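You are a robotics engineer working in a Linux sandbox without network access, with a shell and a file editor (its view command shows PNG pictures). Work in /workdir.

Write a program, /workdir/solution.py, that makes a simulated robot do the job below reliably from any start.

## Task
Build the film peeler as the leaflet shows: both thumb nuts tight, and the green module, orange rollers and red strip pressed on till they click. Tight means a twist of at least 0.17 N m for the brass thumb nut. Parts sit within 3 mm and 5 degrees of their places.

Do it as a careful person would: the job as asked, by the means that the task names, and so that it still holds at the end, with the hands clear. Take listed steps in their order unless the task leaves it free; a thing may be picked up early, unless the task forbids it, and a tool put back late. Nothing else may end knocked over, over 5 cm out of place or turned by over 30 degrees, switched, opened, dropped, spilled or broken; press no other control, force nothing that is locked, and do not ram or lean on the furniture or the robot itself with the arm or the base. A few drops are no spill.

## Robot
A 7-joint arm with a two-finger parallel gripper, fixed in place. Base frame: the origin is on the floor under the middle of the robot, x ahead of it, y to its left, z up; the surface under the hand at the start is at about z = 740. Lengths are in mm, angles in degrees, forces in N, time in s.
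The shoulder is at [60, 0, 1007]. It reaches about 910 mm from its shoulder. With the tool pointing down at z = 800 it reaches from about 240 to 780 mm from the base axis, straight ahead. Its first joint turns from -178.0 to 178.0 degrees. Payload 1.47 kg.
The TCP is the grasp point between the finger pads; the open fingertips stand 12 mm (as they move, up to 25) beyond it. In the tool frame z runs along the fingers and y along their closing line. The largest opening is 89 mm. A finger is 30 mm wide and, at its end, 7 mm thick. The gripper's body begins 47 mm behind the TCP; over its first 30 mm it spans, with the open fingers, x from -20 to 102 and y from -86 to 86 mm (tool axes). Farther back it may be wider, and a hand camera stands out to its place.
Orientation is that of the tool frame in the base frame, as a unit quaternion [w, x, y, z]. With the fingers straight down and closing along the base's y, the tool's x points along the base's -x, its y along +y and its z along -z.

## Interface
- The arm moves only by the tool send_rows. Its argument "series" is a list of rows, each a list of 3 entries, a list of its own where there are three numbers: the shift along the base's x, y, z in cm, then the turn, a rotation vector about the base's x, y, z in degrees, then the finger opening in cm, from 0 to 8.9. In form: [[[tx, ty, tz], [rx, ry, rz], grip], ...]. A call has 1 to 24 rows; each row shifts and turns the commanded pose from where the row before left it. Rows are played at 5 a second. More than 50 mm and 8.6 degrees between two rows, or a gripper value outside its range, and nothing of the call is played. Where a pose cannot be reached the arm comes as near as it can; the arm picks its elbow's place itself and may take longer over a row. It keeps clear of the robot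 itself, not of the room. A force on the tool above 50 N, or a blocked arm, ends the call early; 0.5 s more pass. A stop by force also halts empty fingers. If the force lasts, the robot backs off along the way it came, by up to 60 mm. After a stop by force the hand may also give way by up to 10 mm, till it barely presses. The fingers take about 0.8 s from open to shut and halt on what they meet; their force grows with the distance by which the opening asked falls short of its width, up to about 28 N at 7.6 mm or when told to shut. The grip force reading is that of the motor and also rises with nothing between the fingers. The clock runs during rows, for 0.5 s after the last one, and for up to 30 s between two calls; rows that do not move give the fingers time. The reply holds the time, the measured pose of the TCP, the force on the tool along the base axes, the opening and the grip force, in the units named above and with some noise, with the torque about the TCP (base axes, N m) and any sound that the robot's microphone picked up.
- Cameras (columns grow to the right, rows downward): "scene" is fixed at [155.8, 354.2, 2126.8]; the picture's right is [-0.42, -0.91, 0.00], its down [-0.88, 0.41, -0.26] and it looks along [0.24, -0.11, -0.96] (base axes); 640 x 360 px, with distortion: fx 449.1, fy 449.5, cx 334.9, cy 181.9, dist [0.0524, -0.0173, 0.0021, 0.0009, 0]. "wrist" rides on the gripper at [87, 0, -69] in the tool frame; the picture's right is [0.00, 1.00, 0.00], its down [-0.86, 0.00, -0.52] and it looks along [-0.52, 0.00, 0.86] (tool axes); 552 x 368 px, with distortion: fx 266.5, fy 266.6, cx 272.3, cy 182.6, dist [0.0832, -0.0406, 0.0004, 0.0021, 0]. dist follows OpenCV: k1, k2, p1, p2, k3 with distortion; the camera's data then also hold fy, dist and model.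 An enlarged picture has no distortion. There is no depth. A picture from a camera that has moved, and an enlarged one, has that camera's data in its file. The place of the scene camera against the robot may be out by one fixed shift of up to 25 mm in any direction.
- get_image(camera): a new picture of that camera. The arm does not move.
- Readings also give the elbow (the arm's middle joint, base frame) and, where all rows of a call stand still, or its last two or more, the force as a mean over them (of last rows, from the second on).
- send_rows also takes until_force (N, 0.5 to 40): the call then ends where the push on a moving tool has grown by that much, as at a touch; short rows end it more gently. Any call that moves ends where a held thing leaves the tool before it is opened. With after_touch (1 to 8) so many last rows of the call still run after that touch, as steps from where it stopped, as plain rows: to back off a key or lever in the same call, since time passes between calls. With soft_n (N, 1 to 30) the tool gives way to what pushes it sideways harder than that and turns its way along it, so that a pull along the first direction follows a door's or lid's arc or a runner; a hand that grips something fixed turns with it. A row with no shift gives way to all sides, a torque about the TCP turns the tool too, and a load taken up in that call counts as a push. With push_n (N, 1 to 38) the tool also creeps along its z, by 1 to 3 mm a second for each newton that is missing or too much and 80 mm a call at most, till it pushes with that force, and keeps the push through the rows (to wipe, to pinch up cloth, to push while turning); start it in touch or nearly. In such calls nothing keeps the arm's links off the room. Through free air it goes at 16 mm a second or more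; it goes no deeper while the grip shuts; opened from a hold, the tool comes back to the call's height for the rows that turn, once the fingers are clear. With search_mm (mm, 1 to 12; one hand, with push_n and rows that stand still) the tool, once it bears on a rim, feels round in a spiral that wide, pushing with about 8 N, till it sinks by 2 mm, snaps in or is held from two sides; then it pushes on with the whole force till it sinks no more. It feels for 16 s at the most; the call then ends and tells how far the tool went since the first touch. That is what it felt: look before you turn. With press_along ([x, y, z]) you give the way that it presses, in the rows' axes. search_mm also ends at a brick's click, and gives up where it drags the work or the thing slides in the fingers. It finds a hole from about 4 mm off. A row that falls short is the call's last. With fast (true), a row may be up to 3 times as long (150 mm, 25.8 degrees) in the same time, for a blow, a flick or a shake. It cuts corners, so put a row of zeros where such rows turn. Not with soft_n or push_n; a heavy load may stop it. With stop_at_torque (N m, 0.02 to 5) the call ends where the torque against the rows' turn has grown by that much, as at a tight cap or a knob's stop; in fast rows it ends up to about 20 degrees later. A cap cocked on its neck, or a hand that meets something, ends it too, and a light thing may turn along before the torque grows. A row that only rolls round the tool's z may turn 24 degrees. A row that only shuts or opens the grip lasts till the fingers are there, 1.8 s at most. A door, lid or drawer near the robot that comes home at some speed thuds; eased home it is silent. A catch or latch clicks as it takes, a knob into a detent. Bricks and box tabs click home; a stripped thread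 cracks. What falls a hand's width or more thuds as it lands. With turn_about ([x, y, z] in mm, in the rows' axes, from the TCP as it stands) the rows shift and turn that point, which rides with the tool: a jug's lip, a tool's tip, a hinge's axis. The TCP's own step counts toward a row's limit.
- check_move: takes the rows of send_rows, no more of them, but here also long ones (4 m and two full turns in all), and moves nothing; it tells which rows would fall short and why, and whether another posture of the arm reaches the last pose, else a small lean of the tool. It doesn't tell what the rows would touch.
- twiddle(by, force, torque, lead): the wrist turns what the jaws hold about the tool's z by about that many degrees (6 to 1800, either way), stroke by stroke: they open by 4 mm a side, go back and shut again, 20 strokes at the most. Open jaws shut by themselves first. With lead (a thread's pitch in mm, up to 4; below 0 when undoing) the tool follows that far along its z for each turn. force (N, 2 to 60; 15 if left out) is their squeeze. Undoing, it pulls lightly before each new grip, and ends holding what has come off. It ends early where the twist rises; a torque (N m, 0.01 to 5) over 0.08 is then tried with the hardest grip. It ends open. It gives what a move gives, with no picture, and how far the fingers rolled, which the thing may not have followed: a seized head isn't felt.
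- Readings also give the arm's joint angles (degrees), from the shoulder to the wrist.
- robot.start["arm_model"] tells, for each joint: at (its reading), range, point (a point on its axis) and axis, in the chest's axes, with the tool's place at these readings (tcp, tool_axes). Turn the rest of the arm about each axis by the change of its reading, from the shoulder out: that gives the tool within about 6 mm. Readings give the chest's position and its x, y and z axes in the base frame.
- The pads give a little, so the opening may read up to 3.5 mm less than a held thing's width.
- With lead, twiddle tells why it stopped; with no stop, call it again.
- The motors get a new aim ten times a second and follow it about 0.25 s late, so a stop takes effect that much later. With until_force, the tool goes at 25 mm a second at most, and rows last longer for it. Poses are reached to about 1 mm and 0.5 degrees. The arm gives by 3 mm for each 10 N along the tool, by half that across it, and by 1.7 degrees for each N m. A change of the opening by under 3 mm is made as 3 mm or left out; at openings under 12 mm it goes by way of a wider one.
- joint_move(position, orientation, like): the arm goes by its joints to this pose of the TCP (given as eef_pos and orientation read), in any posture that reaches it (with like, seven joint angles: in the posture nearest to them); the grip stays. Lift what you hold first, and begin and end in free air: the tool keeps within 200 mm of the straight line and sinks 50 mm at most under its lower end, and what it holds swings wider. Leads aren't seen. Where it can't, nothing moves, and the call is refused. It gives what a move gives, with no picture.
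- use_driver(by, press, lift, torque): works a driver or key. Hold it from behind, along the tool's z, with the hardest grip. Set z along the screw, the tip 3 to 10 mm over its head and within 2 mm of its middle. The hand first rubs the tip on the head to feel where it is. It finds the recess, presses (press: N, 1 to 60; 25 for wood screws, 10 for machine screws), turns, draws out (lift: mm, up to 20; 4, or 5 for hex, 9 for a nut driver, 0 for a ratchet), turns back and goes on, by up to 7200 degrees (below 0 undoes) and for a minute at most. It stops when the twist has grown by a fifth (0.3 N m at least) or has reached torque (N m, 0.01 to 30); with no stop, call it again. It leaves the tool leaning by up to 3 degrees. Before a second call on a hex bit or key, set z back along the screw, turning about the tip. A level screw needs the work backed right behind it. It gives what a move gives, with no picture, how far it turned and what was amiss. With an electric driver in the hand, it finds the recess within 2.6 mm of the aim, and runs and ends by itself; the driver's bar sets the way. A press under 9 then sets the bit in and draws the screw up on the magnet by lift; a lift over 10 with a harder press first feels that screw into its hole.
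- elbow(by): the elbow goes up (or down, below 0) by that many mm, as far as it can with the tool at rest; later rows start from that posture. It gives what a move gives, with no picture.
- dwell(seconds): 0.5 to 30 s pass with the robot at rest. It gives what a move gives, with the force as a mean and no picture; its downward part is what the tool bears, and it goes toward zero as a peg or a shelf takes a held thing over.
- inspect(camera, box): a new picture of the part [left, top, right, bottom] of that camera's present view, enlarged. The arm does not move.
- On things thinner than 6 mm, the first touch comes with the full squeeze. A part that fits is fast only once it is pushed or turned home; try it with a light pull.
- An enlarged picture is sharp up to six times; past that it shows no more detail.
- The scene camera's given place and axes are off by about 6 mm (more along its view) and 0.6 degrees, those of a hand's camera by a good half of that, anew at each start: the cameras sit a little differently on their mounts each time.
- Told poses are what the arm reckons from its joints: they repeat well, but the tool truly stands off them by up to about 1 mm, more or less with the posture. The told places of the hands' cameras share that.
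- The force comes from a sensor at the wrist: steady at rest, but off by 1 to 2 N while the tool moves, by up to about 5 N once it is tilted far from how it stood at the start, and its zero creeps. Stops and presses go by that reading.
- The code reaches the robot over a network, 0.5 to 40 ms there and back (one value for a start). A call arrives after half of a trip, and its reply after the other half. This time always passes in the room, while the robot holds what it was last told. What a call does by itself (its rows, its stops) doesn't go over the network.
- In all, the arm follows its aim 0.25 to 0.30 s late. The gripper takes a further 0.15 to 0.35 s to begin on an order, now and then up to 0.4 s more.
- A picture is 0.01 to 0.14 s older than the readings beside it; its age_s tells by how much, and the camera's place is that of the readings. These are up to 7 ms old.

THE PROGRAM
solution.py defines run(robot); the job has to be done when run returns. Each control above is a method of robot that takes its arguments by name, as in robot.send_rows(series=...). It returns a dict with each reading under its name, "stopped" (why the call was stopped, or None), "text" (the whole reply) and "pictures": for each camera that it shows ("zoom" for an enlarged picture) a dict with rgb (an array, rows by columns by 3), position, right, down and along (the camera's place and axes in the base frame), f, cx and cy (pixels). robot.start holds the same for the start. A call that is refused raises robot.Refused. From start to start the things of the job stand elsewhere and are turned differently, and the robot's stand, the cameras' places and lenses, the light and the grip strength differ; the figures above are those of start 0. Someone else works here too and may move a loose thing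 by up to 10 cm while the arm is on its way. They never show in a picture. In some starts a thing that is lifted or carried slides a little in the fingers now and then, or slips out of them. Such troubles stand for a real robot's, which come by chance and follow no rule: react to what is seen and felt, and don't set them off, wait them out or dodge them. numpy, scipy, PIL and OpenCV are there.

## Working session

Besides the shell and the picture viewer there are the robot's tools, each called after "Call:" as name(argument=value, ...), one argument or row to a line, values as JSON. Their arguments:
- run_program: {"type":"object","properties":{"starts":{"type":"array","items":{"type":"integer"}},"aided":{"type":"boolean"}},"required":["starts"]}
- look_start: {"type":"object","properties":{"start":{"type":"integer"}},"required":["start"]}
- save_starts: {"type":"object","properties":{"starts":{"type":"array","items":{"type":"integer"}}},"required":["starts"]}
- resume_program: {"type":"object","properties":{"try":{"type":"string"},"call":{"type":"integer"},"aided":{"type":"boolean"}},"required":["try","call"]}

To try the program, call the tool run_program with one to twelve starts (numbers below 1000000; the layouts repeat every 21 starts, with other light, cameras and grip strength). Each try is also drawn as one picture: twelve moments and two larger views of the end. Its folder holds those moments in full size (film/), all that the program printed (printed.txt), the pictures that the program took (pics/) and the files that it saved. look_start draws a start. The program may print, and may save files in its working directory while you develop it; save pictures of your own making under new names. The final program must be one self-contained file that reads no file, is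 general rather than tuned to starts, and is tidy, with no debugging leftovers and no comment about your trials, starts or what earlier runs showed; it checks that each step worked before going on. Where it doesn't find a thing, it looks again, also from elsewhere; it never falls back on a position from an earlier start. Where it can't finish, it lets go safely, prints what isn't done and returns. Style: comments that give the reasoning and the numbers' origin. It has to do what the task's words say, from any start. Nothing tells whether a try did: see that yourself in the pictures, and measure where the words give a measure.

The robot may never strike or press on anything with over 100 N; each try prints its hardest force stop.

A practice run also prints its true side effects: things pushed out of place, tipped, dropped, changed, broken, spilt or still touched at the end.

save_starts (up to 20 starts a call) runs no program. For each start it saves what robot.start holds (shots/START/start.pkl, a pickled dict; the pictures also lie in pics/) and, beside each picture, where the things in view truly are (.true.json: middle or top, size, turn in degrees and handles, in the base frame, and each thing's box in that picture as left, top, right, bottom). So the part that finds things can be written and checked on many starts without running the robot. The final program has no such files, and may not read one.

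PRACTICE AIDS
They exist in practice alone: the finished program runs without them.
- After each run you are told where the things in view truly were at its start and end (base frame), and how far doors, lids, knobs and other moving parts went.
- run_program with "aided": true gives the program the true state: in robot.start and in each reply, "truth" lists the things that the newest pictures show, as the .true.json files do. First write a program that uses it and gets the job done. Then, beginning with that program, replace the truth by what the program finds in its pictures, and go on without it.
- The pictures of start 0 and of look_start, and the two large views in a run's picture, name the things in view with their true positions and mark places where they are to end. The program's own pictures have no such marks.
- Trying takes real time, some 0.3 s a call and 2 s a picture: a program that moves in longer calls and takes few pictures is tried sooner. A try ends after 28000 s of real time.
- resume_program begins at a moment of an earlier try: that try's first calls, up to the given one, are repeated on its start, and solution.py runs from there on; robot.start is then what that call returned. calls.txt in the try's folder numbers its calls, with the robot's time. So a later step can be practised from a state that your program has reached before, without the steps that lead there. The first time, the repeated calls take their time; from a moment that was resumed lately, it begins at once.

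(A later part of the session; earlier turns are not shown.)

```bash
cd /workdir; cat src/e_arm.py src/f_room.py src/g_grips.py
```

```text
# ---------------------------------------------------------------------------
# The arm. Its lengths are those of robot.start["arm_model"].
# ---------------------------------------------------------------------------

SHOULDER = np.array([60.0, 0.0, 1007.0])
UPPER_ARM, FOREARM = 297.7, 351.2
EASY_REACH, FULL_REACH = 639.0, 646.0           # of the 649 mm that both make when stretched


class Trouble(Exception):
    """A step did not work."""


def bearing(point):
    """The direction from the arm's first axis to a point."""
    return np.degrees(np.arctan2(point[1] - SHOULDER[1], point[0] - SHOULDER[0]))


def roll_of(tool):
    """About what the last joint has to turn, from the camera facing away from the robot."""
    return wrap(heading_of(tool) - bearing(tool[:3, 3]))


def wrist_of(tool):
    """The wrist lies 247 mm behind the TCP and 76 mm aside, towards the shoulder."""
    ray, axis = tool[:3, 3] - SHOULDER, tool[:3, 2]
    return tool[:3, 3] - 247 * axis - 76 * unit(ray - axis * (ray @ axis))


def stretch_of(tool):
    return norm(wrist_of(tool) - SHOULDER)


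def bend_of(tool):
    """About the sixth joint's angle with the elbow up; near and below 0 the wrist flips over."""
    line, span = wrist_of(tool) - SHOULDER, stretch_of(tool)
    cosine = (FOREARM ** 2 + span ** 2 - UPPER_ARM ** 2) / (2 * FOREARM * span)
    angles = np.degrees(np.arccos(np.clip([tool[:3, 2] @ line / span, cosine], -1, 1)))
    return angles[0] - angles[1] - 13           # the forearm's axis is set off by 13 degrees


def in_reach(tool, reach=EASY_REACH):
    """The wrist also keeps 130 mm off the robot's own column, and the last joint 10 degrees
    off its end."""
    line = wrist_of(tool) - SHOULDER
    return norm(line) < reach and norm(line[:2]) > 130 and abs(roll_of(tool)) < 165


def drawn_in(tool, reach=EASY_REACH):
    """The pose, brought as much nearer to the robot as it takes to reach it."""
    for _ in range(60):
        if stretch_of(tool) > reach:
            tool = pose(-3 * unit((tool[:3, 3] - SHOULDER) * [1, 1, 0])) @ tool
    return tool


def backed(tool, by):
    return tool @ pose((0, 0, -by))


def raised(place, by):
    return pose((0, 0, by)) @ place


def between(start, goal, shares):
    """Poses on the straight line; the tool turns the way that the last joint allows."""
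    swing = roll_of(goal) - roll_of(start) + bearing(goal[:3, 3]) - bearing(start[:3, 3])
    rest = turn_of(spin((0, 0, -swing)) @ goal[:3, :3] @ start[:3, :3].T)
    return [pose(start[:3, 3] + share * (goal - start)[:3, 3],
                 spin((0, 0, share * swing)) @ spin(share * rest) @ start[:3, :3])
            for share in shares]


def swung(start, goal, shares):
    """Poses on an arc round the first axis, on which the arm's posture changes the least."""
    def about(angle):
        return flat(*SHOULDER, angle) @ pose(-SHOULDER)

    turn = bearing(goal[:3, 3]) - bearing(start[:3, 3])
    return [about(share * turn) @ place
            for share, place in zip(shares, between(start, about(-turn) @ goal, shares))]


def steps_for(start, goal, shift, turn):
    """How many steps of at most shift and turn lead from start to goal."""
    angle = 50 * angle_between(*between(start, goal, (0, 0.02)))
    return max(1, int(np.ceil(max(apart(start, goal) / shift, angle / turn))))


def eased(start, goal, speed):
    """Shares of the way that start and end gently; speed is the longest row."""
    count = steps_for(start, goal, speed / 1.6, 8 / 1.6)
    return (1 - np.cos(np.pi * np.arange(count + 1) / count)) / 2


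class Arm:
    """Moves the tool, in the frame in which the wrist camera's places are told."""

    def __init__(self, robot):
        self.robot, self.reply = robot, robot.start
        self.camera_error = np.eye(4)
        told = self._picture(robot.start, "wrist").tool
        self.offset = np.array(robot.start["eef_pos"]) - told[:3, 3]
        self.opening = WIDEST
        self.clicks = 0                         # how many have been heard
        self._lost_track()

    @property
    def tool(self):
        w, x, y, z = self.reply["orientation"]
        return pose(self.reply["eef_pos"] - self.offset,
                    Rotation.from_quat([x, y, z, w]).as_matrix())

    @property
    def gap(self):
        return self.reply["finger_gap"]

    @property
    def is_twisted(self):
        """Rows can leave the elbow hanging sideways or the wrist flipped, with little room left."""
        joints = self.reply["joint angles"]
        return abs(joints[2]) > 55 or abs(joints[4]) > 100 or joints[5] < -25

    def _lost_track(self):
        self.aim, self.readings = self.tool, 1

    def _keep_track(self):
        """Rows count from the commanded pose, which is not told. Readings scatter round it by
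        half a millimetre, so it is reckoned from the rows and from the mean of the readings."""
        self.readings = min(self.readings + 1, 8)
        self.aim = between(self.aim, self.tool, [1 / self.readings])[0]

    def _use(self, control, **arguments):
        try:
            self.reply = getattr(self.robot, control)(**arguments)
        except self.robot.Refused as refusal:
            self._lost_track()
            raise Trouble(f"{control} was refused: {refusal}") from None
        self.clicks += bool(re.search("heard.*(snap|click)", self.reply["text"]))

    def call(self, control, **arguments):
        """Uses a control that finds its own end."""
        self._use(control, **arguments)
        self._lost_track()
        return self.reply

    def play(self, poses, **options):
        """Sends poses as rows; returns whether a touch or the control itself ended them."""
        rows = []
        for goal in poses:
            count = steps_for(self.aim, goal, 48, 8.4)          # a row's limits
            for place in between(self.aim, goal, np.arange(1, count + 1) / count):
                rows.append([((place - self.aim)[:3, 3] / 10).tolist(),
                             turn_of(place[:3, :3] @ self.aim[:3, :3].T).tolist(),
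                             self.opening / 10])
                self.aim = place
        for first in range(0, len(rows), 24):
            self._use("send_rows", series=rows[first:first + 24], **options)
            stopped, short = self.reply["stopped"], "out of reach" in self.reply["text"]
            if stopped or short or "push_n" in options:
                self._lost_track()
                if stopped and (not options or "left the tool" in stopped):
                    raise Trouble(f"the arm was {stopped.split(';')[0]}")
                if short and not stopped and apart(self.tool, poses[-1]) > 2:
                    raise Trouble("the arm fell short")
                return bool(stopped)
        if norm(self.reply["force"]) < 6:
            self._keep_track()
        return False

    def move(self, goal, speed=45.0):
        """Straight through free air."""
        self.play(between(self.aim, goal, eased(self.aim, goal, speed)[1:]))

    def feel(self, goal, force, speed):
        """Goes towards goal until the tool touches something; returns whether it did."""
        count = steps_for(self.aim, goal, speed, 4)
        shares = np.arange(1, count + 1) / count
        return self.play(between(self.aim, goal, shares), until_force=force)

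    def push(self, force, **options):
        self.play([self.aim] * 6, push_n=force, **options)

    def grip(self, opening):
        self.opening = float(np.clip(opening, 0, WIDEST))
        self.play([self.aim] * 2)

    def unwind(self, goal):
        """To a pose in free air by the joints, with the elbow up and the wrist straight, which
        leaves the last joint the most room to both sides."""
        x, y, z, w = Rotation.from_matrix(goal[:3, :3]).as_quat()
        like = [bearing(goal[:3, 3]), 10, 0, 100, 0, 70, -roll_of(goal)]
        self.call("joint_move", position=(goal[:3, 3] + self.offset).tolist(),
                  orientation=[w, x, y, z], like=[float(angle) for angle in like])

    def _picture(self, reply, name):
        return Picture(reply["pictures"][name], self.camera_error, self.gap)

    def picture(self):
        return self._picture(self.robot.get_image(camera="wrist"), "wrist")

    def enlarged(self, picture, points, margin):
        """An enlarged picture of points and margin mm round them, from where picture was taken."""
        corners = picture.pixels(points)
        low, high = np.clip([corners.min(0), corners.max(0)], 0, picture.size)
        wanted = (high - low + 2 * margin * picture.scale(points.mean(0))) / picture.size
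        size = picture.size * np.clip(wanted.max(), 1 / 6, 1)       # sharp up to six times
        corner = np.clip((low + high - size) / 2, 0, picture.size - size)
        box = [int(value) for value in (*corner, *(corner + size))]
        return self._picture(self.robot.inspect(camera="wrist", box=box), "zoom")


WRIST = Shape(8.0)
WRIST.drum(0, 0, 110, -45, 45, None)            # its housing, 90 mm thick, juts out to one side


# ---------------------------------------------------------------------------
# What is known of the table: the peeler, the loose parts and the free space.
# ---------------------------------------------------------------------------

class Room:
    def __init__(self, base, tint):
        self.base, self.tint = base, tint
        self.level = base.pose[2, 3] - PLATE
        self.fitted, self.loose = [], []        # the poses of fitted parts are on the base
        self.views = []                         # pictures, with their pixels of bare table
        self.failures = []                      # the tool's poses in grips that did not work

    def peeler_at(self, base):
        return [base] + [Thing(part.kind, base.pose @ part.pose) for part in self.fitted]

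    @property
    def peeler(self):
        return self.peeler_at(self.base)

    @property
    def things(self):
        return self.peeler + self.loose

    def vacant(self, kind):
        return [flat(*seat) for seat in kind.seats
                if not any(part.kind is kind and apart(part.pose, flat(*seat)) < 1 for part in self.fitted)]

    def on_the_bench(self, point):
        """The parts lie round the base; things farther off belong to other work."""
        x, y, _ = apply(inv(self.base.pose), point)
        return abs(x) < 560 and y < 450 and point[0] > 265

    def on_the_peeler(self, point):
        x, y, _ = apply(inv(self.base.pose), point)
        return abs(x) < 112 and abs(y) < 65

    def stands(self, thing):
        """Whether a part stands upright on the table, as all do at first."""
        return lean_of(thing.pose) < 1 and abs(thing.pose[2, 3] - self.level) < 0.5

    def forget(self, thing):
        self.loose = [other for other in self.loose if other is not thing]

    def update(self, picture):
        """Strikes off the parts that have gone and enters those that stand in the picture."""
        picture.sort_colours(self.tint, self.level)
        self.loose = [thing for thing in self.loose if not self.has_gone(picture, thing)]
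        for kind in LEAFLET_ORDER:
            for thing in detect(picture, kind, self.level):
                # Lifted a little, so that two flat things do not merely touch with their faces.
                lifted = kind.shape, raised(thing.pose, 2)
                rivals = [other for other in self.things if distance(lifted, other.body) < -1
                          or norm(thing.middle - other.middle) < 12]
                # Of two readings of one place the newer holds, unless it is clearly the worse.
                if self.on_the_bench(thing.middle) and all(
                        other in self.loose and self.stands(other)
                        and thing.score > other.score - 0.1 for other in rivals):
                    self.loose = [other for other in self.loose if other not in rivals] + [thing]

    @staticmethod
    def has_gone(picture, thing):
        area = (picture.paint(thing.body) > 0) & picture.open_view
        return (picture.shows(picture.pixels(thing.corners)).mean() > 0.45
                and area.sum() > 30 and picture.colours["table"][area].mean() > 0.75)

    def strangers(self, picture, kind):
        """Where patches of a part's colour lie that no known thing accounts for."""
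        patch = unexplained(picture, self.things)[kind.colour]
        scale = picture.scale(picture.onto(picture.centre[None], self.level)[0])
        patch = grow(shrink(patch, 1), 1 + 3 * scale)           # drops specks, joins pieces
        spots = []
        for contour in cv2.findContours(patch.astype(np.uint8), cv2.RETR_EXTERNAL,
                                        cv2.CHAIN_APPROX_NONE)[0]:
            middle = np.array([cv2.minAreaRect(contour)[0]])
            spot = picture.onto(middle, self.level + PLATE + 20)[0]
            if not self.on_the_peeler(spot):
                spot = picture.onto(middle, self.level + 10)[0]
            # Where the table never showed bare, the patch is of something that was always there.
            if (cv2.contourArea(contour) > 130 * scale ** 2 and self.on_the_bench(spot)
                    and self.is_free(spot[None])):
                spots.append(spot)
        return spots

    def follow_base(self, picture):
        """Finds the base anew if it is no longer where it was."""
        def fitted(place, reach):
            base = Thing(BASE, place)
            return fit([picture], base, lying(BASE), reach, self.peeler_at(base)[1:])

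        if fitted(self.base.pose, 2).score < 0.5:
            places = [self.base.pose, *itertools.chain(*guesses(picture, BASE, self.level))]
            best = max((fitted(place, 10) for place in places), key=lambda base: base.score)
            self.base = best if best.score > 0.6 else self.base

    def carve(self, picture):
        """A sight line that ends on the table or on a known part runs through free space."""
        known = grow(picture.paint(*(thing.body for thing in self.things)) > 0, 6)
        bare = picture.colours["table"] | known & picture.open_view
        self.views.append((picture, shrink(cv2.medianBlur(bare.astype(np.uint8), 5) > 0, 3)))

    def is_free(self, points):
        """Whether points keep off all that is no part: leaflet, wall and other people's work.

        Nothing there overhangs, so a high point is free if the place under it is; and the floor
        beyond the front edge is no obstacle, so the table's front strip stands in for it.
        """
        points = np.c_[np.maximum(points[:, 0], 360), points[:, 1],
                       np.clip(points[:, 2], self.level, self.level + 90)]
        for picture, bare in self.views:
            pixels = picture.pixels(points)
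            seen = picture.shows(pixels) & (points[:, 2] < picture.eye[2] - 30)
            seen[seen] = bare[tuple(pixels[seen].round().astype(int).T[::-1])]
            points = points[~seen]
            if not len(points):
                return True
        return False

    def hand(self, tool, gap):
        """The bodies of the hand and, where a tilted tool brings it low, of the wrist."""
        wrist = wrist_of(tool)
        low = wrist[2] < self.level + 140
        return [(hand_shape(round(gap)), tool)] + low * [(WRIST, pose(wrist))]

    def clearance(self, bodies, but=None, enough=-np.inf):
        """How near bodies come to the known things, up to 20 mm; 0 outside the free space.
        The answer is final as soon as it is under enough."""
        least, things = 20.0, [thing for thing in self.things if thing is not but]
        for shape, place in bodies:
            corners = apply(place, shape.corners)
            low, high = corners.min(0) - 20, corners.max(0) + 20
            for thing in things:
                if (thing.corners.min(0) < high).all() and (thing.corners.max(0) > low).all():
                    least = min(least, distance((shape, place), thing.body, max(least, 1.0)))
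                    if least < enough:
                        return least
            if not self.is_free(apply(place, shape.wire[::3])):
                return min(least, 0.0)
        return least


# ---------------------------------------------------------------------------
# Choosing a grip. Costs are in rough units of risk: 10 degrees of tilt make one.
# ---------------------------------------------------------------------------

STAND_OFF = 100.0       # from this far back along the tool the part shows whole, above the fingers
TILTS = range(-30, 61, 10)              # beyond these the camera or the wrist meets the table
SKEWS = (0, -20, 20, -40, 40, -55, 55)  # the fingers turn a flat-sided part straight as they shut
PAD_PLACES = (0, -6, 6, -10, 10, -13, 13)


@dataclass
class Grip:
    thing: Thing
    hold: Hold
    tool: np.ndarray        # where the fingers shut
    opening: int
    in_hand: np.ndarray     # the part in the tool's axes once they have
    cost: float
    ending: float = 0.0     # the tool's tilt for setting the part down
    turns_left: int = 0     # the quarter turns that it then still needs to stand upright

    @property
    def fits(self):
        return self.hold is self.thing.kind.hold

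    def clearance(self, room):
        """The least room that the hand has on its way in; 0 where it cannot go."""
        hand, thing = room.hand(self.tool, self.opening), self.thing
        shut = finger_shape(round(self.hold.width + 2)), np.eye(4)
        if (lowest(hand) < room.level + 1 or distance(hand[0], thing.body, 2) < 1
                or distance(shut, (thing.kind.shape, self.in_hand), 2) < 0):
            return 0.0
        least = 20.0
        for back in (0, 20, 50, STAND_OFF):
            hand = room.hand(backed(self.tool, back), self.opening)
            least = min(least, room.clearance(hand, but=thing, enough=1))
            if least < 1:
                return 0.0
        straightened = self.tool @ self.in_hand
        if not self.fits and angle_between(straightened, thing.pose) > 1:
            sweep = between(thing.pose, straightened, (0.3, 0.65, 1))
            least = min(least, room.clearance([(thing.kind.shape, place) for place in sweep], thing))
        return least


def lowest(bodies):
    return min(apply(place, shape.corners)[:, 2].min() for shape, place in bodies)


def facing_down(at, line):
    """The pose with y along a closing line and z as nearly down as that allows."""
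    across = unit(np.cross(line, -Z))
    return pose(at, np.c_[across, line, np.cross(across, line)])


def posture_cost(tool, reach, present):
    """What speaks against a pose of the arm; present is the tool's pose if it is already near."""
    ends = tool, backed(tool, STAND_OFF)
    if not all(in_reach(end, reach) for end in ends):
        return np.inf
    turn = abs(roll_of(tool)) / 60 if present is None else angle_between(tool, present) / 20
    return turn + max(0, stretch_of(tool) - EASY_REACH) + max(0, 10 - bend_of(ends[1])) / 12


def fitting_grips(thing, present):
    kind, hold = thing.kind, thing.kind.hold
    in_hand = inv(backed(facing_down(hold.at, hold.axis), fingertip(hold.width)))
    for turn in np.arange(0, 360, kind.period or 15) if lean_of(thing.pose) < 1 else ():
        tool = thing.pose @ flat(0, 0, 0, turn) @ inv(in_hand)
        yield Grip(thing, hold, tool, round(hold.width + 2 * hold.slack), in_hand,
                   posture_cost(tool, EASY_REACH, present))


def closing_lines(thing):
    """The spare holds whose closing line is within 33 degrees of level, each with its pose."""
    level_turn = np.degrees(np.arctan2(-thing.pose[2, 0], thing.pose[2, 1]))
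    for hold in thing.kind.spares:
        all_round = not thing.kind.period and hold.axis is not Z
        for turn in level_turn + np.arange(0, 180, 15) if all_round else (0,):
            line = thing.pose[:3, :3] @ spin(turn * Z) @ hold.axis
            for side in (1, -1) if abs(line[2]) < 0.55 else ():
                yield hold, facing_down(apply(thing.pose, hold.at), side * line)


def turns_left(kind, face):
    """A part on its side is one quarter turn from upright if it can be held by the axis of that
    turn; if not, or upside down, it has to be stood on another side first."""
    if abs(face[2]) > 0.5:
        return 0 if face[2] < 0 or kind is BAR else 2
    usable = not kind.period or any(abs(hold.axis @ np.cross(face, Z)) > 0.5 for hold in kind.spares)
    return 1 if usable else 2


def fetching_grips(thing, present):
    """Grips to bring a part to a better place, turned as far towards upright as can be."""
    kind, floor = thing.kind, thing.corners[:, 2].min()
    downs = np.array([-attitude(0, tilt)[2] for tilt in TILTS])     # in the tool's axes
    for (hold, frame), tilt in itertools.product(closing_lines(thing), TILTS):
        tilted, tip = pose(rot=spin(tilt * Y)), fingertip(hold.width)
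        fingers = finger_shape(round(hold.width)).corners
        # For each tilt of setting it down: how the part would come to lie, and how far it tips.
        plumbs = downs @ (inv(frame @ tilted) @ thing.pose)[:3, :3]
        faces = [resting_face(kind, plumb) for plumb in plumbs]
        lefts = np.array([turns_left(kind, face) for face in faces])
        tipping = np.degrees(np.arccos(np.minimum(1, (plumbs * faces).sum(1))))
        for skew in SKEWS if kind.period and lean_of(thing.pose) < 1 else (0,):
            slant = np.radians(abs(skew))
            opening = round((hold.width + 24 * np.sin(slant)) / np.cos(slant) + 2 * hold.slack)
            skewed = frame @ flat(0, 0, 0, skew) @ tilted
            if opening > WIDEST or not in_reach(backed(skewed, tip), FULL_REACH + 25):
                continue
            for place in PAD_PLACES:
                # As deep as the support allows, less 2 mm; or shallow, if there is no room.
                pad = pose((-place, 0, -tip))
                deepest = (apply(skewed @ pad, fingers)[:, 2].min() - floor - 2) / -skewed[2, 2]
                for depth in {min(deepest, 10), min(deepest, 3)} if deepest > 1.2 else ():
                    tool = skewed @ backed(pad, -depth)
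                    in_hand = inv(frame @ tilted @ backed(pad, -depth)) @ thing.pose
                    drops = np.maximum(0, 2 + (fingers @ downs.T).max(0)
                                       - (apply(in_hand, kind.shape.corners) @ downs.T).max(0))
                    endings = 15 * lefts + tipping / 8 + drops / 2
                    best = endings.argmin()
                    cost = (posture_cost(tool, FULL_REACH, present) + endings[best] + abs(tilt) / 10
                            + abs(skew) / 8 + 6 * abs(frame[2, 1]) + abs(hold.at[0]) / 20
                            + 5 / min(depth, PAD - abs(place), 6))
                    yield Grip(thing, hold, tool, opening, in_hand, cost, TILTS[best], lefts[best])


def best_grip(room, grips):
    """The cheapest grip, counting in a lack of room and failures at the same place."""
    best, least = None, np.inf
    for grip in sorted(grips, key=lambda grip: grip.cost):
        cost = grip.cost + 8 * sum(apart(grip.tool, tool) < 12 and angle_between(grip.tool, tool) < 25
                                   for tool in room.failures)
        if grip.cost >= least:
            break
        clearance = grip.clearance(room) if cost < least else 0
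        cost += 0.7 * max(0, 8 - clearance) + 4 * (clearance < 2.5)
        if clearance >= 1 and cost < least:
            best, least = grip, cost
    return best if least < (12 if best and best.fits else np.inf) else None


def plan_grip(room, thing, present=None):
    """The grip for fitting the part, or else one to fetch it."""
    return (best_grip(room, fitting_grips(thing, present))
            or best_grip(room, fetching_grips(thing, present)))


def resting_place(room, grip, near):
    """The tool's pose for setting a part down where the next grip has room, and how it lies then."""
    kind, fallback = grip.thing.kind, None
    spots = [np.array([x, y]) for x in range(400, 741, 30)
             for y in room.base.pose[1, 3] + np.arange(-390, 391, 30)]
    spots = sorted((spot for spot in spots if 400 < norm(spot - SHOULDER[:2]) < 680),
                   key=lambda spot: norm(spot - near[:2]))
    # A part that is still to be turned is laid crosswise, where the tool can tilt the farthest.
    rolls = (80, -80, 50, -50, 0) if grip.turns_left else (0, 35, -35, 70, -70, 100, -100)
    tries = 12
    for spot, roll in itertools.product(spots, rolls):
        tool = pose(rot=attitude(bearing(spot) + roll, grip.ending))
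        part = Thing(kind, tool @ grip.in_hand)
        height = min(lowest([part.body]), lowest([(hand_shape(round(grip.hold.width)), tool)]) - 2)
        tool[:3, 3] = *(spot - part.middle[:2]), room.level - height
        there = settled(Thing(kind, tool @ grip.in_hand))
        there.pose = raised(there.pose, room.level - lowest([there.body]))
        hands = [body for back in (0, 45) for body in room.hand(backed(tool, back), grip.opening)]
        if (not in_reach(tool) or bend_of(tool) < 10
                or room.clearance([there.body], grip.thing, 15) < 15
                or room.clearance(hands, grip.thing, 6) < 6):
            continue
        fallback = fallback or (tool, there)
        if grip.turns_left and tries:
            following, tries = best_grip(room, fetching_grips(there, None)), tries - 1
            if following and following.turns_left < grip.turns_left:
                return tool, there
        elif best_grip(room, fitting_grips(there, None)):
            return tool, there
    if not fallback:
        raise Trouble(f"there is no room to set the {kind.name} down")
    return fallback
```

```bash
cd /workdir; cat dev/g_job_old.py
```

```text
# ---------------------------------------------------------------------------
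# The job.
# ---------------------------------------------------------------------------

TABLE = 740.0           # its height as the task gives it, good enough to find the base


def viewpoint(target, heading, tilt, distance_off):
    """The tool's pose in which the camera looks at target from that far."""
    rot = attitude(heading, tilt)
    return pose(target - rot @ apply(MOUNT, (0, 0, distance_off)), rot)


def overhead(x, y, z, tilt):
    """The tool's pose with the camera at that place; at a tilt of 31 it looks straight down."""
    rot = attitude(bearing((x, y)), tilt)
    return pose(np.array([x, y, z]) - rot @ MOUNT[:3, 3], rot)


class Job:
    def __init__(self, robot):
        self.arm = Arm(robot)
        self.room = None
        self.held = None        # the part in the fingers, in the tool's axes
        self.grip = None        # how it was taken

    # ----- Looking ---------------------------------------------------------

    def find_base(self):
        self.arm.unwind(overhead(560, 0, TABLE + 450, 22))
        for x, y in ((560, 0), (560, 220), (560, -220), (650, 100), (480, -100)):
            self.arm.move(overhead(x, y, TABLE + 450, 22))
            picture = self.arm.picture()
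            tint = picture.table_tint()
            picture.sort_colours(tint, TABLE)
            found = [base for base in detect(picture, BASE, TABLE) if base.score > 0.7]
            if found:
                return max(found, key=lambda base: base.score), tint
        raise Trouble("the base is nowhere to be seen")

    def calibrate(self, base):
        """The camera sits some millimetres and up to a degree off its told place. The base is
        measured from six sides; only the right correction makes all six agree."""
        sights, corners = [], BASE.shape.corners[::8]
        for heading, tilt, far in ((0, 30, 300), (-70, 0, 240), (-50, 35, 210),
                                   (0, 0, 200), (50, 35, 210), (70, 0, 240)):
            self.arm.move(viewpoint(apply(base.pose, (0, 0, 15)), heading, tilt, far))
            picture = self.arm.picture()
            picture = self.arm.enlarged(picture, base, 15)
            seen = fit([picture], base, (10, 10, 8, 2, 2, 4), 14)
            seen = fit([picture], seen, (10, 10, 8, 2, 2, 4), 1.5)
            if seen.score > 0.6:
                sights.append((picture, picture.pixels(apply(seen.pose, corners))))
        if len(sights) < 4:
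            raise Trouble("the base could not be measured")

        def misses(values, plate):
            place = base.pose @ nudge(values[6:])
            return np.concatenate([
                (picture.project(apply(inv(picture.told @ nudge(values[:6])) @ place, corners))
                 - pixels).ravel() / picture.scale(place[:3, 3]) for picture, pixels in sights]
                + [[30 * (place[2, 3] - z) for z in plate]])

        def solve(*plate):
            values = least_squares(misses, np.zeros(12), args=(plate,)).x
            return nudge(values[:6]), Thing(BASE, base.pose @ nudge(values[6:]))

        self.arm.camera_error, base = solve(self.feel_plate(solve()[1]))
        return base

    def feel_plate(self, base):
        """The plate's height by a light touch on its bare back corner: pictures tell depth worst,
        and the fingertips have to be right to a millimetre."""
        spot = base.pose @ pose((-62, 38, fingertip(0)), attitude(90))
        self.arm.opening = 0
        self.arm.move(raised(spot, 80))
        self.arm.move(raised(spot, 5))
        if not self.arm.feel(raised(spot, -4), 2, 0.7):
            raise Trouble("the base is not felt where it is seen")
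        height = self.arm.tool[2, 3] - 25
        self.arm.move(raised(spot, 80))
        return height

    def survey(self, shift=0.0):
        """Looks over the table round the base, from above all that stands on it."""
        room, pictures = self.room, []
        self.arm.opening = WIDEST
        self.rise(room.level + 290)
        for x, y, tilt in ((720, 110, 34), (680, 330, 36), (500, 300, 18), (500, 0, 18),
                           (500, -300, 18), (680, -330, 36), (720, -110, 34)):
            self.arm.move(overhead(x - abs(shift), room.base.pose[1, 3] + y + shift,
                                   room.level + 410, tilt))
            pictures.append(self.arm.picture())
            room.update(pictures[-1])
        for picture in pictures:
            room.carve(picture)

    def choose(self, kind):
        """The next part of a kind: a sure one before a doubtful one, then the nearest."""
        for shift in (None, 50, -50):
            if shift:
                self.survey(shift)
            found = [thing for thing in self.room.loose if thing.kind is kind]
            found.sort(key=lambda thing: norm((thing.pose - self.room.base.pose)[:2, 3])
                       + 3000 * max(0, 0.8 - thing.score))
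            for thing in found:
                grip = plan_grip(self.room, thing)
                if grip:
                    return grip
        raise Trouble(f"no {kind.name} that can be gripped is to be seen")

    def measure(self, picture, thing):
        """A loose part's exact place, or None if a close look shows that it is no such part."""
        zoom = self.arm.enlarged(picture, thing, 8)
        others = [other for other in self.room.peeler + self.room.loose if other is not thing]
        turns = (0, 180) if thing.kind.period == 360 else (0,)
        seen = max((fit([zoom], Thing(thing.kind, thing.pose @ flat(0, 0, 0, turn)),
                        lying(thing.kind), 3, others) for turn in turns),
                   key=lambda seen: seen.score)
        self.room.loose.remove(thing)
        if seen.score < 0.45:
            return None
        self.room.loose.append(seen)
        return seen

    # ----- Moving ----------------------------------------------------------

    def bodies(self, tool):
        """The hand and what it holds, with the tool at that pose."""
        gap = self.arm.gap if self.held else self.arm.opening
        hand = [(hand_shape(round(gap)), tool)]
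        return hand + ([(self.held.kind.shape, tool @ self.held.pose)] if self.held else [])

    def lowest(self, tool):
        return min(apply(place, shape.corners)[:, 2].min() for shape, place in self.bodies(tool))

    def above(self, tool, z):
        """The pose raised as far as needed to have nothing of hand and part under z."""
        return raised(tool, max(0.0, z - self.lowest(tool)))

    def rise(self, z):
        """Straight up, and nearer to the robot where the arm would not reach."""
        goal = self.above(self.arm.aim, z)
        if goal[2, 3] > self.arm.aim[2, 3] + 0.5:
            for _ in range(20):
                goal = goal if in_reach(goal) else flat(-10, 0, 0) @ goal
            self.arm.move(goal, 30)

    def way_is_clear(self, way):
        for start, goal in zip(way, way[1:]):
            count = steps_for(start, goal, 25, 12)
            for tool in between(start, goal, np.arange(1, count + 1) / count):
                if not in_reach(tool) and tool is not goal:
                    return False
                if any(self.room.clearance(*body) < 8 for body in self.bodies(tool)):
                    return False
        return True

    def travel(self, goal):
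        """Up, across and down to goal: as low as is clear, directly or by way of the base."""
        room, start = self.room, self.arm.aim
        for height in (50, 90, 130):
            first, last = (self.above(tool, room.level + height) for tool in (start, goal))
            over = (*room.base.pose[:2, 3], max(first[2, 3], last[2, 3]))
            ways = [[first, last], [first] + [self.above(pose(over, tool[:3, :3]), room.level + 90)
                                              for tool in (first, last)] + [last]]
            way = next(filter(self.way_is_clear, ways), None)
            if way:
                break
        for tool in (way or ways[-1]) + [goal]:
            if not np.allclose(tool, self.arm.aim, atol=0.01):
                self.arm.move(tool, 30 if self.held else 45)

    # ----- Picking up ------------------------------------------------------

    def approach(self, kind):
        """Brings the hand before a part and returns its grip, checked from close by, since the
        part may have been moved in the meantime."""
        grip = self.choose(kind)
        for _ in range(8):
            self.arm.opening = grip.opening
            self.travel(backed(grip.tool, STAND_OFF))
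            picture = self.arm.picture()
            self.room.update(picture)
            near = [thing for thing in self.room.loose if thing.kind is kind
                    and norm((thing.pose - grip.thing.pose)[:2, 3]) < 20]
            thing = self.measure(picture, near[0]) if near else None
            self.room.carve(picture)
            again = thing and plan_grip(self.room, thing, heading_of(grip.tool))
            if again and norm(turn_of(again.tool[:3, :3] @ grip.tool[:3, :3].T)) < 21:
                return again
            grip = again or self.choose(kind)
        raise Trouble(f"no {kind.name} could be measured")

    def take(self, grip):
        arm, kind = self.arm, grip.thing.kind
        arm.opening = grip.opening
        arm.move(backed(grip.tool, 30))
        if arm.feel(grip.tool, 3, 4):
            if norm((arm.tool - grip.tool)[:3, 3]) > 2.5:
                raise Trouble(f"the fingers met something on the way to the {kind.name}")
            arm.move(raised(arm.aim, 1))
        arm.grip(0)
        if not -3.5 < arm.gap - grip.hold.width < 1.5:      # the pads give by up to 3.5 mm
            raise Trouble(f"the fingers shut to {arm.gap} mm on the {kind.name}")
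        self.room.loose.remove(grip.thing)
        place = inv(arm.tool) @ grip.tool @ grip.in_hand.pose
        place[1, 3] = grip.in_hand.pose[1, 3]               # the fingers centre it between them
        self.held, self.grip = Thing(kind, place), grip

    def let_go(self, opening):
        self.held = None
        self.arm.grip(opening)
        self.arm.move(backed(self.arm.aim, 45), 20)

    def set_down(self, there):
        goal = there.pose @ inv(self.held.pose)
        self.travel(raised(goal, 8))
        self.arm.feel(raised(goal, -2), 2, 1)
        self.let_go(self.grip.opening + 4)
        self.room.loose.append(there)

    def pick(self, kind):
        """Takes a part as it is held for fitting; one that lies badly is first fetched nearer."""
        for _ in range(3):
            grip = self.approach(kind)
            if grip.hold is kind.hold:
                return self.take(grip)
            there = resting_place(self.room, grip, grip.tool)
            self.take(grip)
            self.set_down(there)
        raise Trouble(f"the {kind.name} could not be brought into reach")

    # ----- Fitting ---------------------------------------------------------

    def sight(self):
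        """Measures the base and the held part from one place, so that the camera's errors
        cancel; the part may have slid in the fingers."""
        room, picture = self.room, self.arm.picture()
        expected = Thing(self.held.kind, picture.tool @ self.held.pose)
        zoom = self.arm.enlarged(picture, expected, 7)
        turn = bool(expected.kind.period)
        part = fit([zoom], expected, (3, 3, 0, 0, 0, turn), 5, room.peeler)
        if norm((part.pose - expected.pose)[:3, 3]) > 1.8 or part.score < 0.55:
            part = fit([zoom], expected, (3, 3, 3, 4, 4, turn), 6, room.peeler)
            note("   slid", (inv(expected.pose) @ part.pose)[:3, 3])
        base = fit([picture], room.base, (2, 2, 0.3, 0, 0, 1), 2.5, room.peeler[1:] + [part])
        if part.score < 0.4 or base.score < 0.4:
            raise Trouble(f"the {part.kind.name} is not to be made out over its place")
        room.base = base
        self.held = Thing(part.kind, inv(zoom.tool) @ part.pose)

    def height(self, seat):
        """How far the held part still is above its seat."""
        return (inv(self.room.base.pose @ seat) @ self.arm.tool @ self.held.pose)[2, 3]

    def lower(self, seat):
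        """Lowers the held part on to its seat; where it lands on a rim, it feels for the hole."""
        arm, kind = self.arm, self.held.kind
        mouth = kind.mouth - seat[2, 3]

        def tool_at(height):
            return self.room.base.pose @ raised(seat, height) @ inv(self.held.pose)

        self.travel(tool_at(mouth + 7))
        for _ in range(3):
            self.sight()
            arm.move(tool_at(mouth + 2))
            if not arm.feel(tool_at(max(mouth - 6, -1.5)), 3, 1) and mouth > 5:
                arm.feel(tool_at(-1.5), 4, 2)
            note("   lowered", round(self.height(seat), 2))
            home = mouth if kind is NUT else 2
            for radius in (2, 3):
                if self.height(seat) > home:
                    arm.push(30 if kind.clicks else 8, search_mm=radius)
                    note("   searched", round(self.height(seat), 2))
            if self.height(seat) <= home:
                return
            arm.move(raised(arm.aim, mouth + 7 - self.height(seat)), 10)
        raise Trouble(f"the {kind.name} does not go down on to its place")

    def press(self, clicks):
        """Pushes the held part home, no harder than it takes to click."""
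        for force in (12, 20, 30, 36):
            if self.arm.clicks > clicks:
                return
            self.arm.feel(raised(self.arm.aim, -3 - force / 2.5), force, 1)
        if self.arm.clicks == clicks:
            raise Trouble(f"the {self.held.kind.name} does not click")

    def tighten(self, seat):
        for _ in range(6):
            reply = self.arm.call("twiddle", by=1800, force=15, torque=0.24, lead=2.0)
            note("   twiddled", round(self.height(seat), 2))
            if reply["stopped"]:
                break

    def insert(self, place):
        arm, room, kind = self.arm, self.room, self.held.kind
        now = yaw_of(inv(room.base.pose) @ arm.tool @ self.held.pose)
        seat = flat(*place, 180 * (kind.period == 180 and abs(now) > 90))
        clicks = arm.clicks
        self.lower(seat)
        if kind.clicks:
            self.press(clicks)
        if kind is NUT:
            self.tighten(seat)
        note("   home", round(self.height(seat), 2))
        self.let_go(max(self.grip.opening, arm.gap))
        picture = arm.picture()
        expected = Thing(kind, room.base.pose @ seat)
        seen = fit([arm.enlarged(picture, expected, 8)], expected,
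                   (1, 1, 5, 2, 2, 2 * bool(kind.period)), 4, room.peeler)
        room.fitted.append(Thing(kind, seat))

    # ----- The whole -------------------------------------------------------

    def recover(self):
        """After a step that failed: puts aside what is still held, and looks at the table."""
        arm, room = self.arm, self.room
        if self.held and abs(arm.gap - self.grip.hold.width) < 3.5 and arm.opening == 0:
            self.set_down(resting_place(room, self.grip, arm.tool))
        else:
            self.let_go(max(arm.gap + 6, arm.opening))
        spot = arm.tool[:3, 3]
        arm.opening = WIDEST
        self.rise(room.level + 200)
        arm.move(overhead(*spot[:2], room.level + 330, 25))
        room.update(arm.picture())

    def build(self):
        base, tint = self.find_base()
        self.room = Room(self.calibrate(base), tint)
        self.survey()
        for kind in LEAFLET_ORDER:
            for place in kind.seats:
                for attempt in range(4):
                    try:
                        self.pick(kind)
                        self.insert(place)
                        break
                    except Trouble as trouble:
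                        print(trouble)
                        if attempt == 3 or "to be seen" in str(trouble):
                            raise
                        self.recover()
        self.rise(self.room.level + 200)


def run(robot):
    try:
        Job(robot).build()
    except Trouble as trouble:
        print("not done:", trouble)
```

```bash
cd /workdir; cat dev/z_debug.py dev/y_gym1.py dev/off.py dev/t_plan.py dev/tp.sh dev/mk.sh dev/lg.sh dev/tl.sh; nproc
```

```text
# ----- development logging -----
import time as _time, pickle as _pickle, traceback as _tb, builtins as _bi
np.set_printoptions(precision=2, suppress=True, linewidth=200)
_log = open('log.txt', 'w', buffering=1); _n = [0]; _job = [None]
def _say(*a): _bi.print(*a, file=_log)
def print(*a): _say('P', *a); _bi.print(*a)
def note(*a): _say('N', *a)
def _six(T): return np.r_[T[:3, 3], turn_of(T[:3, :3])]
class _Robot:
    def __init__(s, r): s.r = r; s.start = r.start; s.Refused = r.Refused
    def __getattr__(s, name):
        def f(**k):
            r = getattr(s.r, name)(**k); _n[0] += 1
            if name in ('get_image', 'inspect'): _say(' #%d %s' % (_n[0], name)); return r
            known = ('time_s', 'eef_pos', 'orientation', 'force:', 'ft_torque', 'finger_gap', 'grip_force', 'joint', 'elbow', 'chest')
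            extra = [l for l in r['text'].split('\n') if not l.startswith(known + ('stopped', 'mean force'))]
            o = {a: b for a, b in k.items() if a not in ('series', 'position', 'orientation', 'like')}
            _say(' #%d %s%s t%.0f' % (_n[0], name[:4], len(k['series']) if 'series' in k else '', r.get('time_s', 0)), o or '', r.get('eef_pos'), 'F', r.get('force'), 'g', r.get('finger_gap'), 'j', [round(a) for a in r.get('joint angles', [])], ('STOP ' + r['stopped'].replace('stopped in ', '').replace('the force on the tool changed by as much as was asked', 'touch').split('; the commanded')[0]) if r['stopped'] else '', extra or '')
            return r
        return f
_fit = fit
def fit(pictures, thing, spread, reach, others=()):
    out = _fit(pictures, thing, spread, reach, others); p = pictures[0]
    if not p.colours and _job[0] is not None:
        piv = flat(*thing.pose[:3, 3], yaw_of(thing.pose))
        _say('  fit', thing.kind.name, _six(inv(piv) @ out.pose @ inv(thing.pose) @ piv), 'score %.2f' % out.score)
        im = cv2.resize((255 * (p.rgb[..., ::-1] / 255.) ** .75).astype(np.uint8), None, fx=1, fy=1)
        for u in visible_edges(p, out, others)[1]: cv2.circle(im, tuple((u * 16).astype(int)), 14, (255, 0, 255), -1, cv2.LINE_AA, 4)
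        cv2.imwrite('fit_%04d_%s.jpg' % (_n[0], thing.kind.name.split()[-1]), im)
        _pickle.dump(dict(told=p.told, error=p.error, gap=_job[0].arm.gap, kind=thing.kind.name, start=thing.pose, out=out.pose, spread=spread, reach=reach, others=[(o.kind.name, o.pose) for o in others]), open('fit_%04d_%s.pkl' % (_n[0], thing.kind.name.split()[-1]), 'wb'))
    return out
def _wrap(cls, name, before=None, after=None):
    if not hasattr(cls, name): return
    g = getattr(cls, name)
    def f(s, *a, **k):
        if before: _say(name.upper(), before(s, *a, **k))
        t = _time.process_time(); r = g(s, *a, **k)
        if after: _say(name, '->', after(s, r))
        return r
    setattr(cls, name, f)
_th = lambda t: t and '%s(%.0f,%.0f,%.0f y%.0f l%.0f s%.2f)' % (t.kind.name.split()[-1], *t.pose[:3, 3], yaw_of(t.pose), lean_of(t.pose), t.score)
_gr = lambda g: g and '%s w%g at%s tilt%g roll%.0f' % (_th(g.thing), g.hold.width, g.hold.at, g.tilt, roll_of(g.tool))
_wrap(Job, 'calibrate', after=lambda s, r: (_six(s.arm.camera_error), _six(r.pose), lean_of(r.pose).round(2)))
_wrap(Job, 'survey', after=lambda s, r: [_th(t) for t in sorted(s.room.loose, key=lambda t: t.kind.name)])
_wrap(Job, 'choose', after=lambda s, r: _gr(r))
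_wrap(Job, 'take', before=lambda s, g: _gr(g))
_wrap(Job, 'set_down', before=lambda s, *a: [_th(t) for t in a if isinstance(t, Thing)])
_wrap(Job, 'insert', before=lambda s, seat: (s.held.kind.name, np.array(seat)))
_wrap(Job, 'feel_plate', before=lambda s, b: (_six(b.pose),), after=lambda s, r: r)
def _scene(s):
    r = s.arm.robot; sc = r.start['pictures']['scene']; d = s.arm.tool[:3, 3] * [1, 1, 0] + [0, 0, 750] - sc['position']
    u = int(np.clip(sc['cx'] + sc['f'] * (d @ sc['right']) / (d @ sc['along']), 80, 560)); v = int(np.clip(sc['cy'] + sc['f'] * (d @ sc['down']) / (d @ sc['along']), 45, 315))
    r.get_image(camera='wrist'); return ''
_wrap(Job, 'recover', before=_scene)
_init = Job.__init__
def _i(s, r): _job[0] = s; _init(s, r)
Job.__init__ = _i
_run = run
def run(robot):
    t = _time.time()
    try: _run(_Robot(robot))
    except Exception: _say(_tb.format_exc()); raise
    finally: _say('real', round(_time.time() - t), 'cpu', round(_time.process_time()))


# ----- gym: survey, then drop parts and photograph them -----
import json as _json
def _build(self):
    base, tint = self.find_base()
    self.room = room = Room(self.calibrate(base), tint); arm = self.arm
    n0 = _n[0]; self.survey()
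    dump = dict(error=arm.camera_error, base=room.base.pose, tint=tint, calls=(n0, _n[0]), drops=[])
    _pickle.dump(dump, open('room.pkl', 'wb'))
    rng = np.random.default_rng(int(abs(room.base.pose[0, 3]) * 1000))
    kinds = [SERVO, NUT, PINCH, DRIVE, SERVO, PINCH, DRIVE, MODULE, STRIP, BAR]
    NAMES = {FRAME: 'servo frame', BAR: 'clamp bar', SERVO: 'blue servo', PINCH: 'black pinch roller', NUT: 'brass thumb nut', DRIVE: 'orange drive roller', STRIP: 'red keeper strip', MODULE: 'green'}
    done = 0
    for i in rng.permutation(len(kinds)):
        kind = kinds[i]
        grips = [g for g in (best_grip(room, t, [kind.hold], [0]) for t in room.loose if t.kind is kind and t.score > .7) if g and abs(roll_of(g.tool)) < 120]
        if not grips or done >= 6: continue
        try:
            g = grips[0]; arm.opening = g.opening; self.travel(backed(g.tool, STAND_OFF))
            t = self.measure(arm.picture(), g.thing); g = t and best_grip(room, t, [kind.hold], [0], heading_of(g.tool))
            if not g: continue
            self.take(g); done += 1
            onbase = rng.random() < 0.4
            if onbase:
                goal = room.base.pose @ flat(rng.uniform(-70, 70), rng.uniform(-30, 30), 63) @ inv(self.held.pose)
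            else:
                spots = [(x, y) for x in range(480, 680, 20) for y in range(-300, 560, 20) if norm(np.array([x, y]) - SHOULDER[:2]) < 650 and abs(y - room.base.pose[1, 3]) < 380]
                sc = [min(min(norm(t.pose[:2, 3] - s) for t in room.loose), norm(room.base.pose[:2, 3] - s) - 110) + rng.uniform(0, 30) for s in spots]
                s = spots[int(np.argmax(sc))]
                goal = self.above(pose((*s, 0), attitude(bearing(s) + rng.uniform(-40, 40), rng.uniform(45, 62))), room.level + rng.uniform(15, 60))
            self.travel(goal); where = (arm.tool @ self.held.pose)[:3, 3]
            self.held = None; arm.grip(WIDEST); self.rise(room.level + 150)
            arm.move(overhead(*where[:2], room.level + 330, 25))
            r = arm.robot.get_image(camera='wrist'); first = _n[0]
            c = [t for t in r.get('truth', []) if t['name'].startswith(NAMES[kind]) and all(norm(o.pose[:2, 3] - t['centre'][:2]) > 12 for o in room.loose if o.kind is kind) and all(norm(np.array(d['truth']['centre']) - t['centre']) > 4 for d in dump['drops'] if d['truth'])]
            tr = min(c, key=lambda t: norm(where - t['centre']), default=None)
            at = np.array(tr['centre'] if tr else [*where[:2], room.level + 20]) + rng.normal(0, 3, 3)
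            _say('DROP', kind.name, 'base' if onbase else 'table', where, tr and {k: tr[k] for k in ('centre', 'tilt', 'yaw')})
            calls = []
            for roll, tilt in ((-75, 0), (0, 45), (75, 0), (-35, 35), (35, 35), (0, 20)):
                v = viewpoint(at, bearing(at) + roll, tilt, 210)
                if len(calls) < 3 and in_reach(v) and room.clearance(hand_shape(89), v) > 10:
                    self.travel(v); p = arm.picture(); calls.append(_n[0])
                    arm.enlarged(p, Thing(kind, pose(at - [0, 0, 10])), 20)
            dump['drops'].append(dict(kind=kind.name, first=first, calls=calls, at=at, truth=tr, onbase=onbase, loose=[(o.kind.name, o.pose) for o in room.loose]))
            _pickle.dump(dump, open('room.pkl', 'wb'))
        except Trouble as e:
            _say('P', e); self.held = None; arm.grip(40); self.rise(room.level + 150)
    r = arm.call('elbow', by=150)
Job.build = _build
"offline harness: rebuild rooms of gym runs"
import sys,pickle,glob,re,os; sys.path[:0]=['/workdir/dev','/workdir']
import pc,vis0,numpy as np,cv2,types
S=types.ModuleType('S'); sys.modules['S']=S
exec(compile(''.join(open(f).read() for f in sorted(glob.glob('/workdir/src/*.py'))),'S','exec'),S.__dict__); S.note=lambda *a:None
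np.set_printoptions(precision=1,suppress=True,linewidth=200)
KINDS={k.name:k for k in (S.BASE,*S.LEAFLET_ORDER)}
def gaps(run):
    g={};cur=89
    for l in open(f'/workdir/runs/{run}/log.txt'):
        m=re.match(r' #(\d+)',l)
        if m:
            x=re.search(r' g ([\d.]+) ',l); cur=float(x.group(1)) if x else cur; g[int(m.group(1))]=cur
    return g
class Run:
    def __init__(s,run):
        s.run=run; s.d=pickle.load(open(f'/workdir/runs/{run}/room.pkl','rb')); s.t=pc.table(run); s.g=gaps(run)
    def pic(s,n): return S.Picture(vis0.load(s.t[n]),s.d['error'],s.g[n])
    def room(s,detect=True):
        room=S.Room(S.Thing(S.BASE,s.d['base']),s.d['tint']); a,b=s.d['calls']
        ps=[s.pic(n) for n in s.t if a<n<=b]; f=f'/workdir/runs/{s.run}/loose.pkl'
        if detect or not os.path.exists(f):
            for p in ps: room.update(p)
            pickle.dump([(t.kind.name,t.pose,t.score) for t in room.loose],open(f,'wb'))
        else:
            room.loose=[S.Thing(KINDS[k],p,sc) for k,p,sc in pickle.load(open(f,'rb'))]
            for p in ps: p.sort_colours(room.tint,room.level)
        for p in ps: room.carve(p)
        return room
th=lambda t: t and '%s(%.0f,%.0f,%.0f y%.0f l%.0f s%.2f)'%(t.kind.name[:6],*t.pose[:3,3],S.yaw_of(t.pose),S.lean_of(t.pose),t.score)
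import sys,time; sys.path.insert(0,'/workdir/dev')
from off import *
def gr(g): return g and 'w%g at%s op%d tilt%.0f roll%.0f bend%.0f str%.0f end%d left%d cost%.1f'%(g.hold.width,g.hold.at[0],g.opening,180-S.lean_of(g.tool),S.roll_of(g.tool),S.bend_of(g.tool),S.stretch_of(g.tool),g.ending,g.turns_left,g.cost)
if __name__=='__main__':
  for a in sys.argv[1:]:
    r=Run(a if '_' in a else f'013_start{a}'); room=r.room(False); n={k.name:sum(t.kind is k for t in room.loose) for k in S.LEAFLET_ORDER}
    print('==',a,'base',room.base.pose[:2,3],[(k.name,n[k.name]) for k in S.LEAFLET_ORDER if n[k.name]!=len(k.seats)])
    for kind in S.LEAFLET_ORDER:
        ts=[t for t in room.loose if t.kind is kind]
        for t in sorted(ts,key=lambda t:S.apart(t.pose,room.base.pose)):
            t0=time.time(); g=S.plan_grip(room,t)
            if not g or not g.fits:
                try: rp=g and S.resting_place(room,g,t.middle)
                except S.Trouble: rp=None
                print('  ',th(t),'r%.0f'%S.norm(t.middle[:2]-[60,0]),gr(g) or 'NONE <<<<',rp and '-> (%.0f,%.0f) roll%.0f'%(*rp[1].middle[:2],S.roll_of(rp[0])),'%.0fs'%(time.time()-t0),flush=True)
            room.forget(t)
cd /workdir; export OMP_NUM_THREADS=1; python3 dev/t_plan.py $1 > /tmp/a.txt 2>&1 & python3 dev/t_plan.py $2 > /tmp/b.txt 2>&1; wait; cat /tmp/a.txt /tmp/b.txt
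cd /workdir; cat src/*.py > solution.py; [ "$1" = dev ] && cat dev/z_debug.py $2 $3 >> solution.py; python3 -m py_compile solution.py && echo built
# lg.sh RUN FROM TO : compact log between call numbers
awk -v a=$2 -v b=$3 '/^ #/{n=substr($1,2)+0} n>=a&&n<=b' /workdir/runs/$1/log.txt | grep -v 'get_image\|inspect' | sed -e "s/ \[\"stopped in row.*//; s/the force on the tool changed by as much.*/touch/; s/\['mean force[^']*'\]//; s/'until_force'/uf/; s/STOP stopped in/STOP/" | cut -c1-${4:-260}
cd /workdir; export OMP_NUM_THREADS=1; python3 dev/t_locate.py 0 1 2 3 4 5 6 > /tmp/a.txt 2>&1 & python3 dev/t_locate.py 7 8 9 10 11 > /tmp/b.txt 2>&1; wait; cat /tmp/a.txt /tmp/b.txt
2
```

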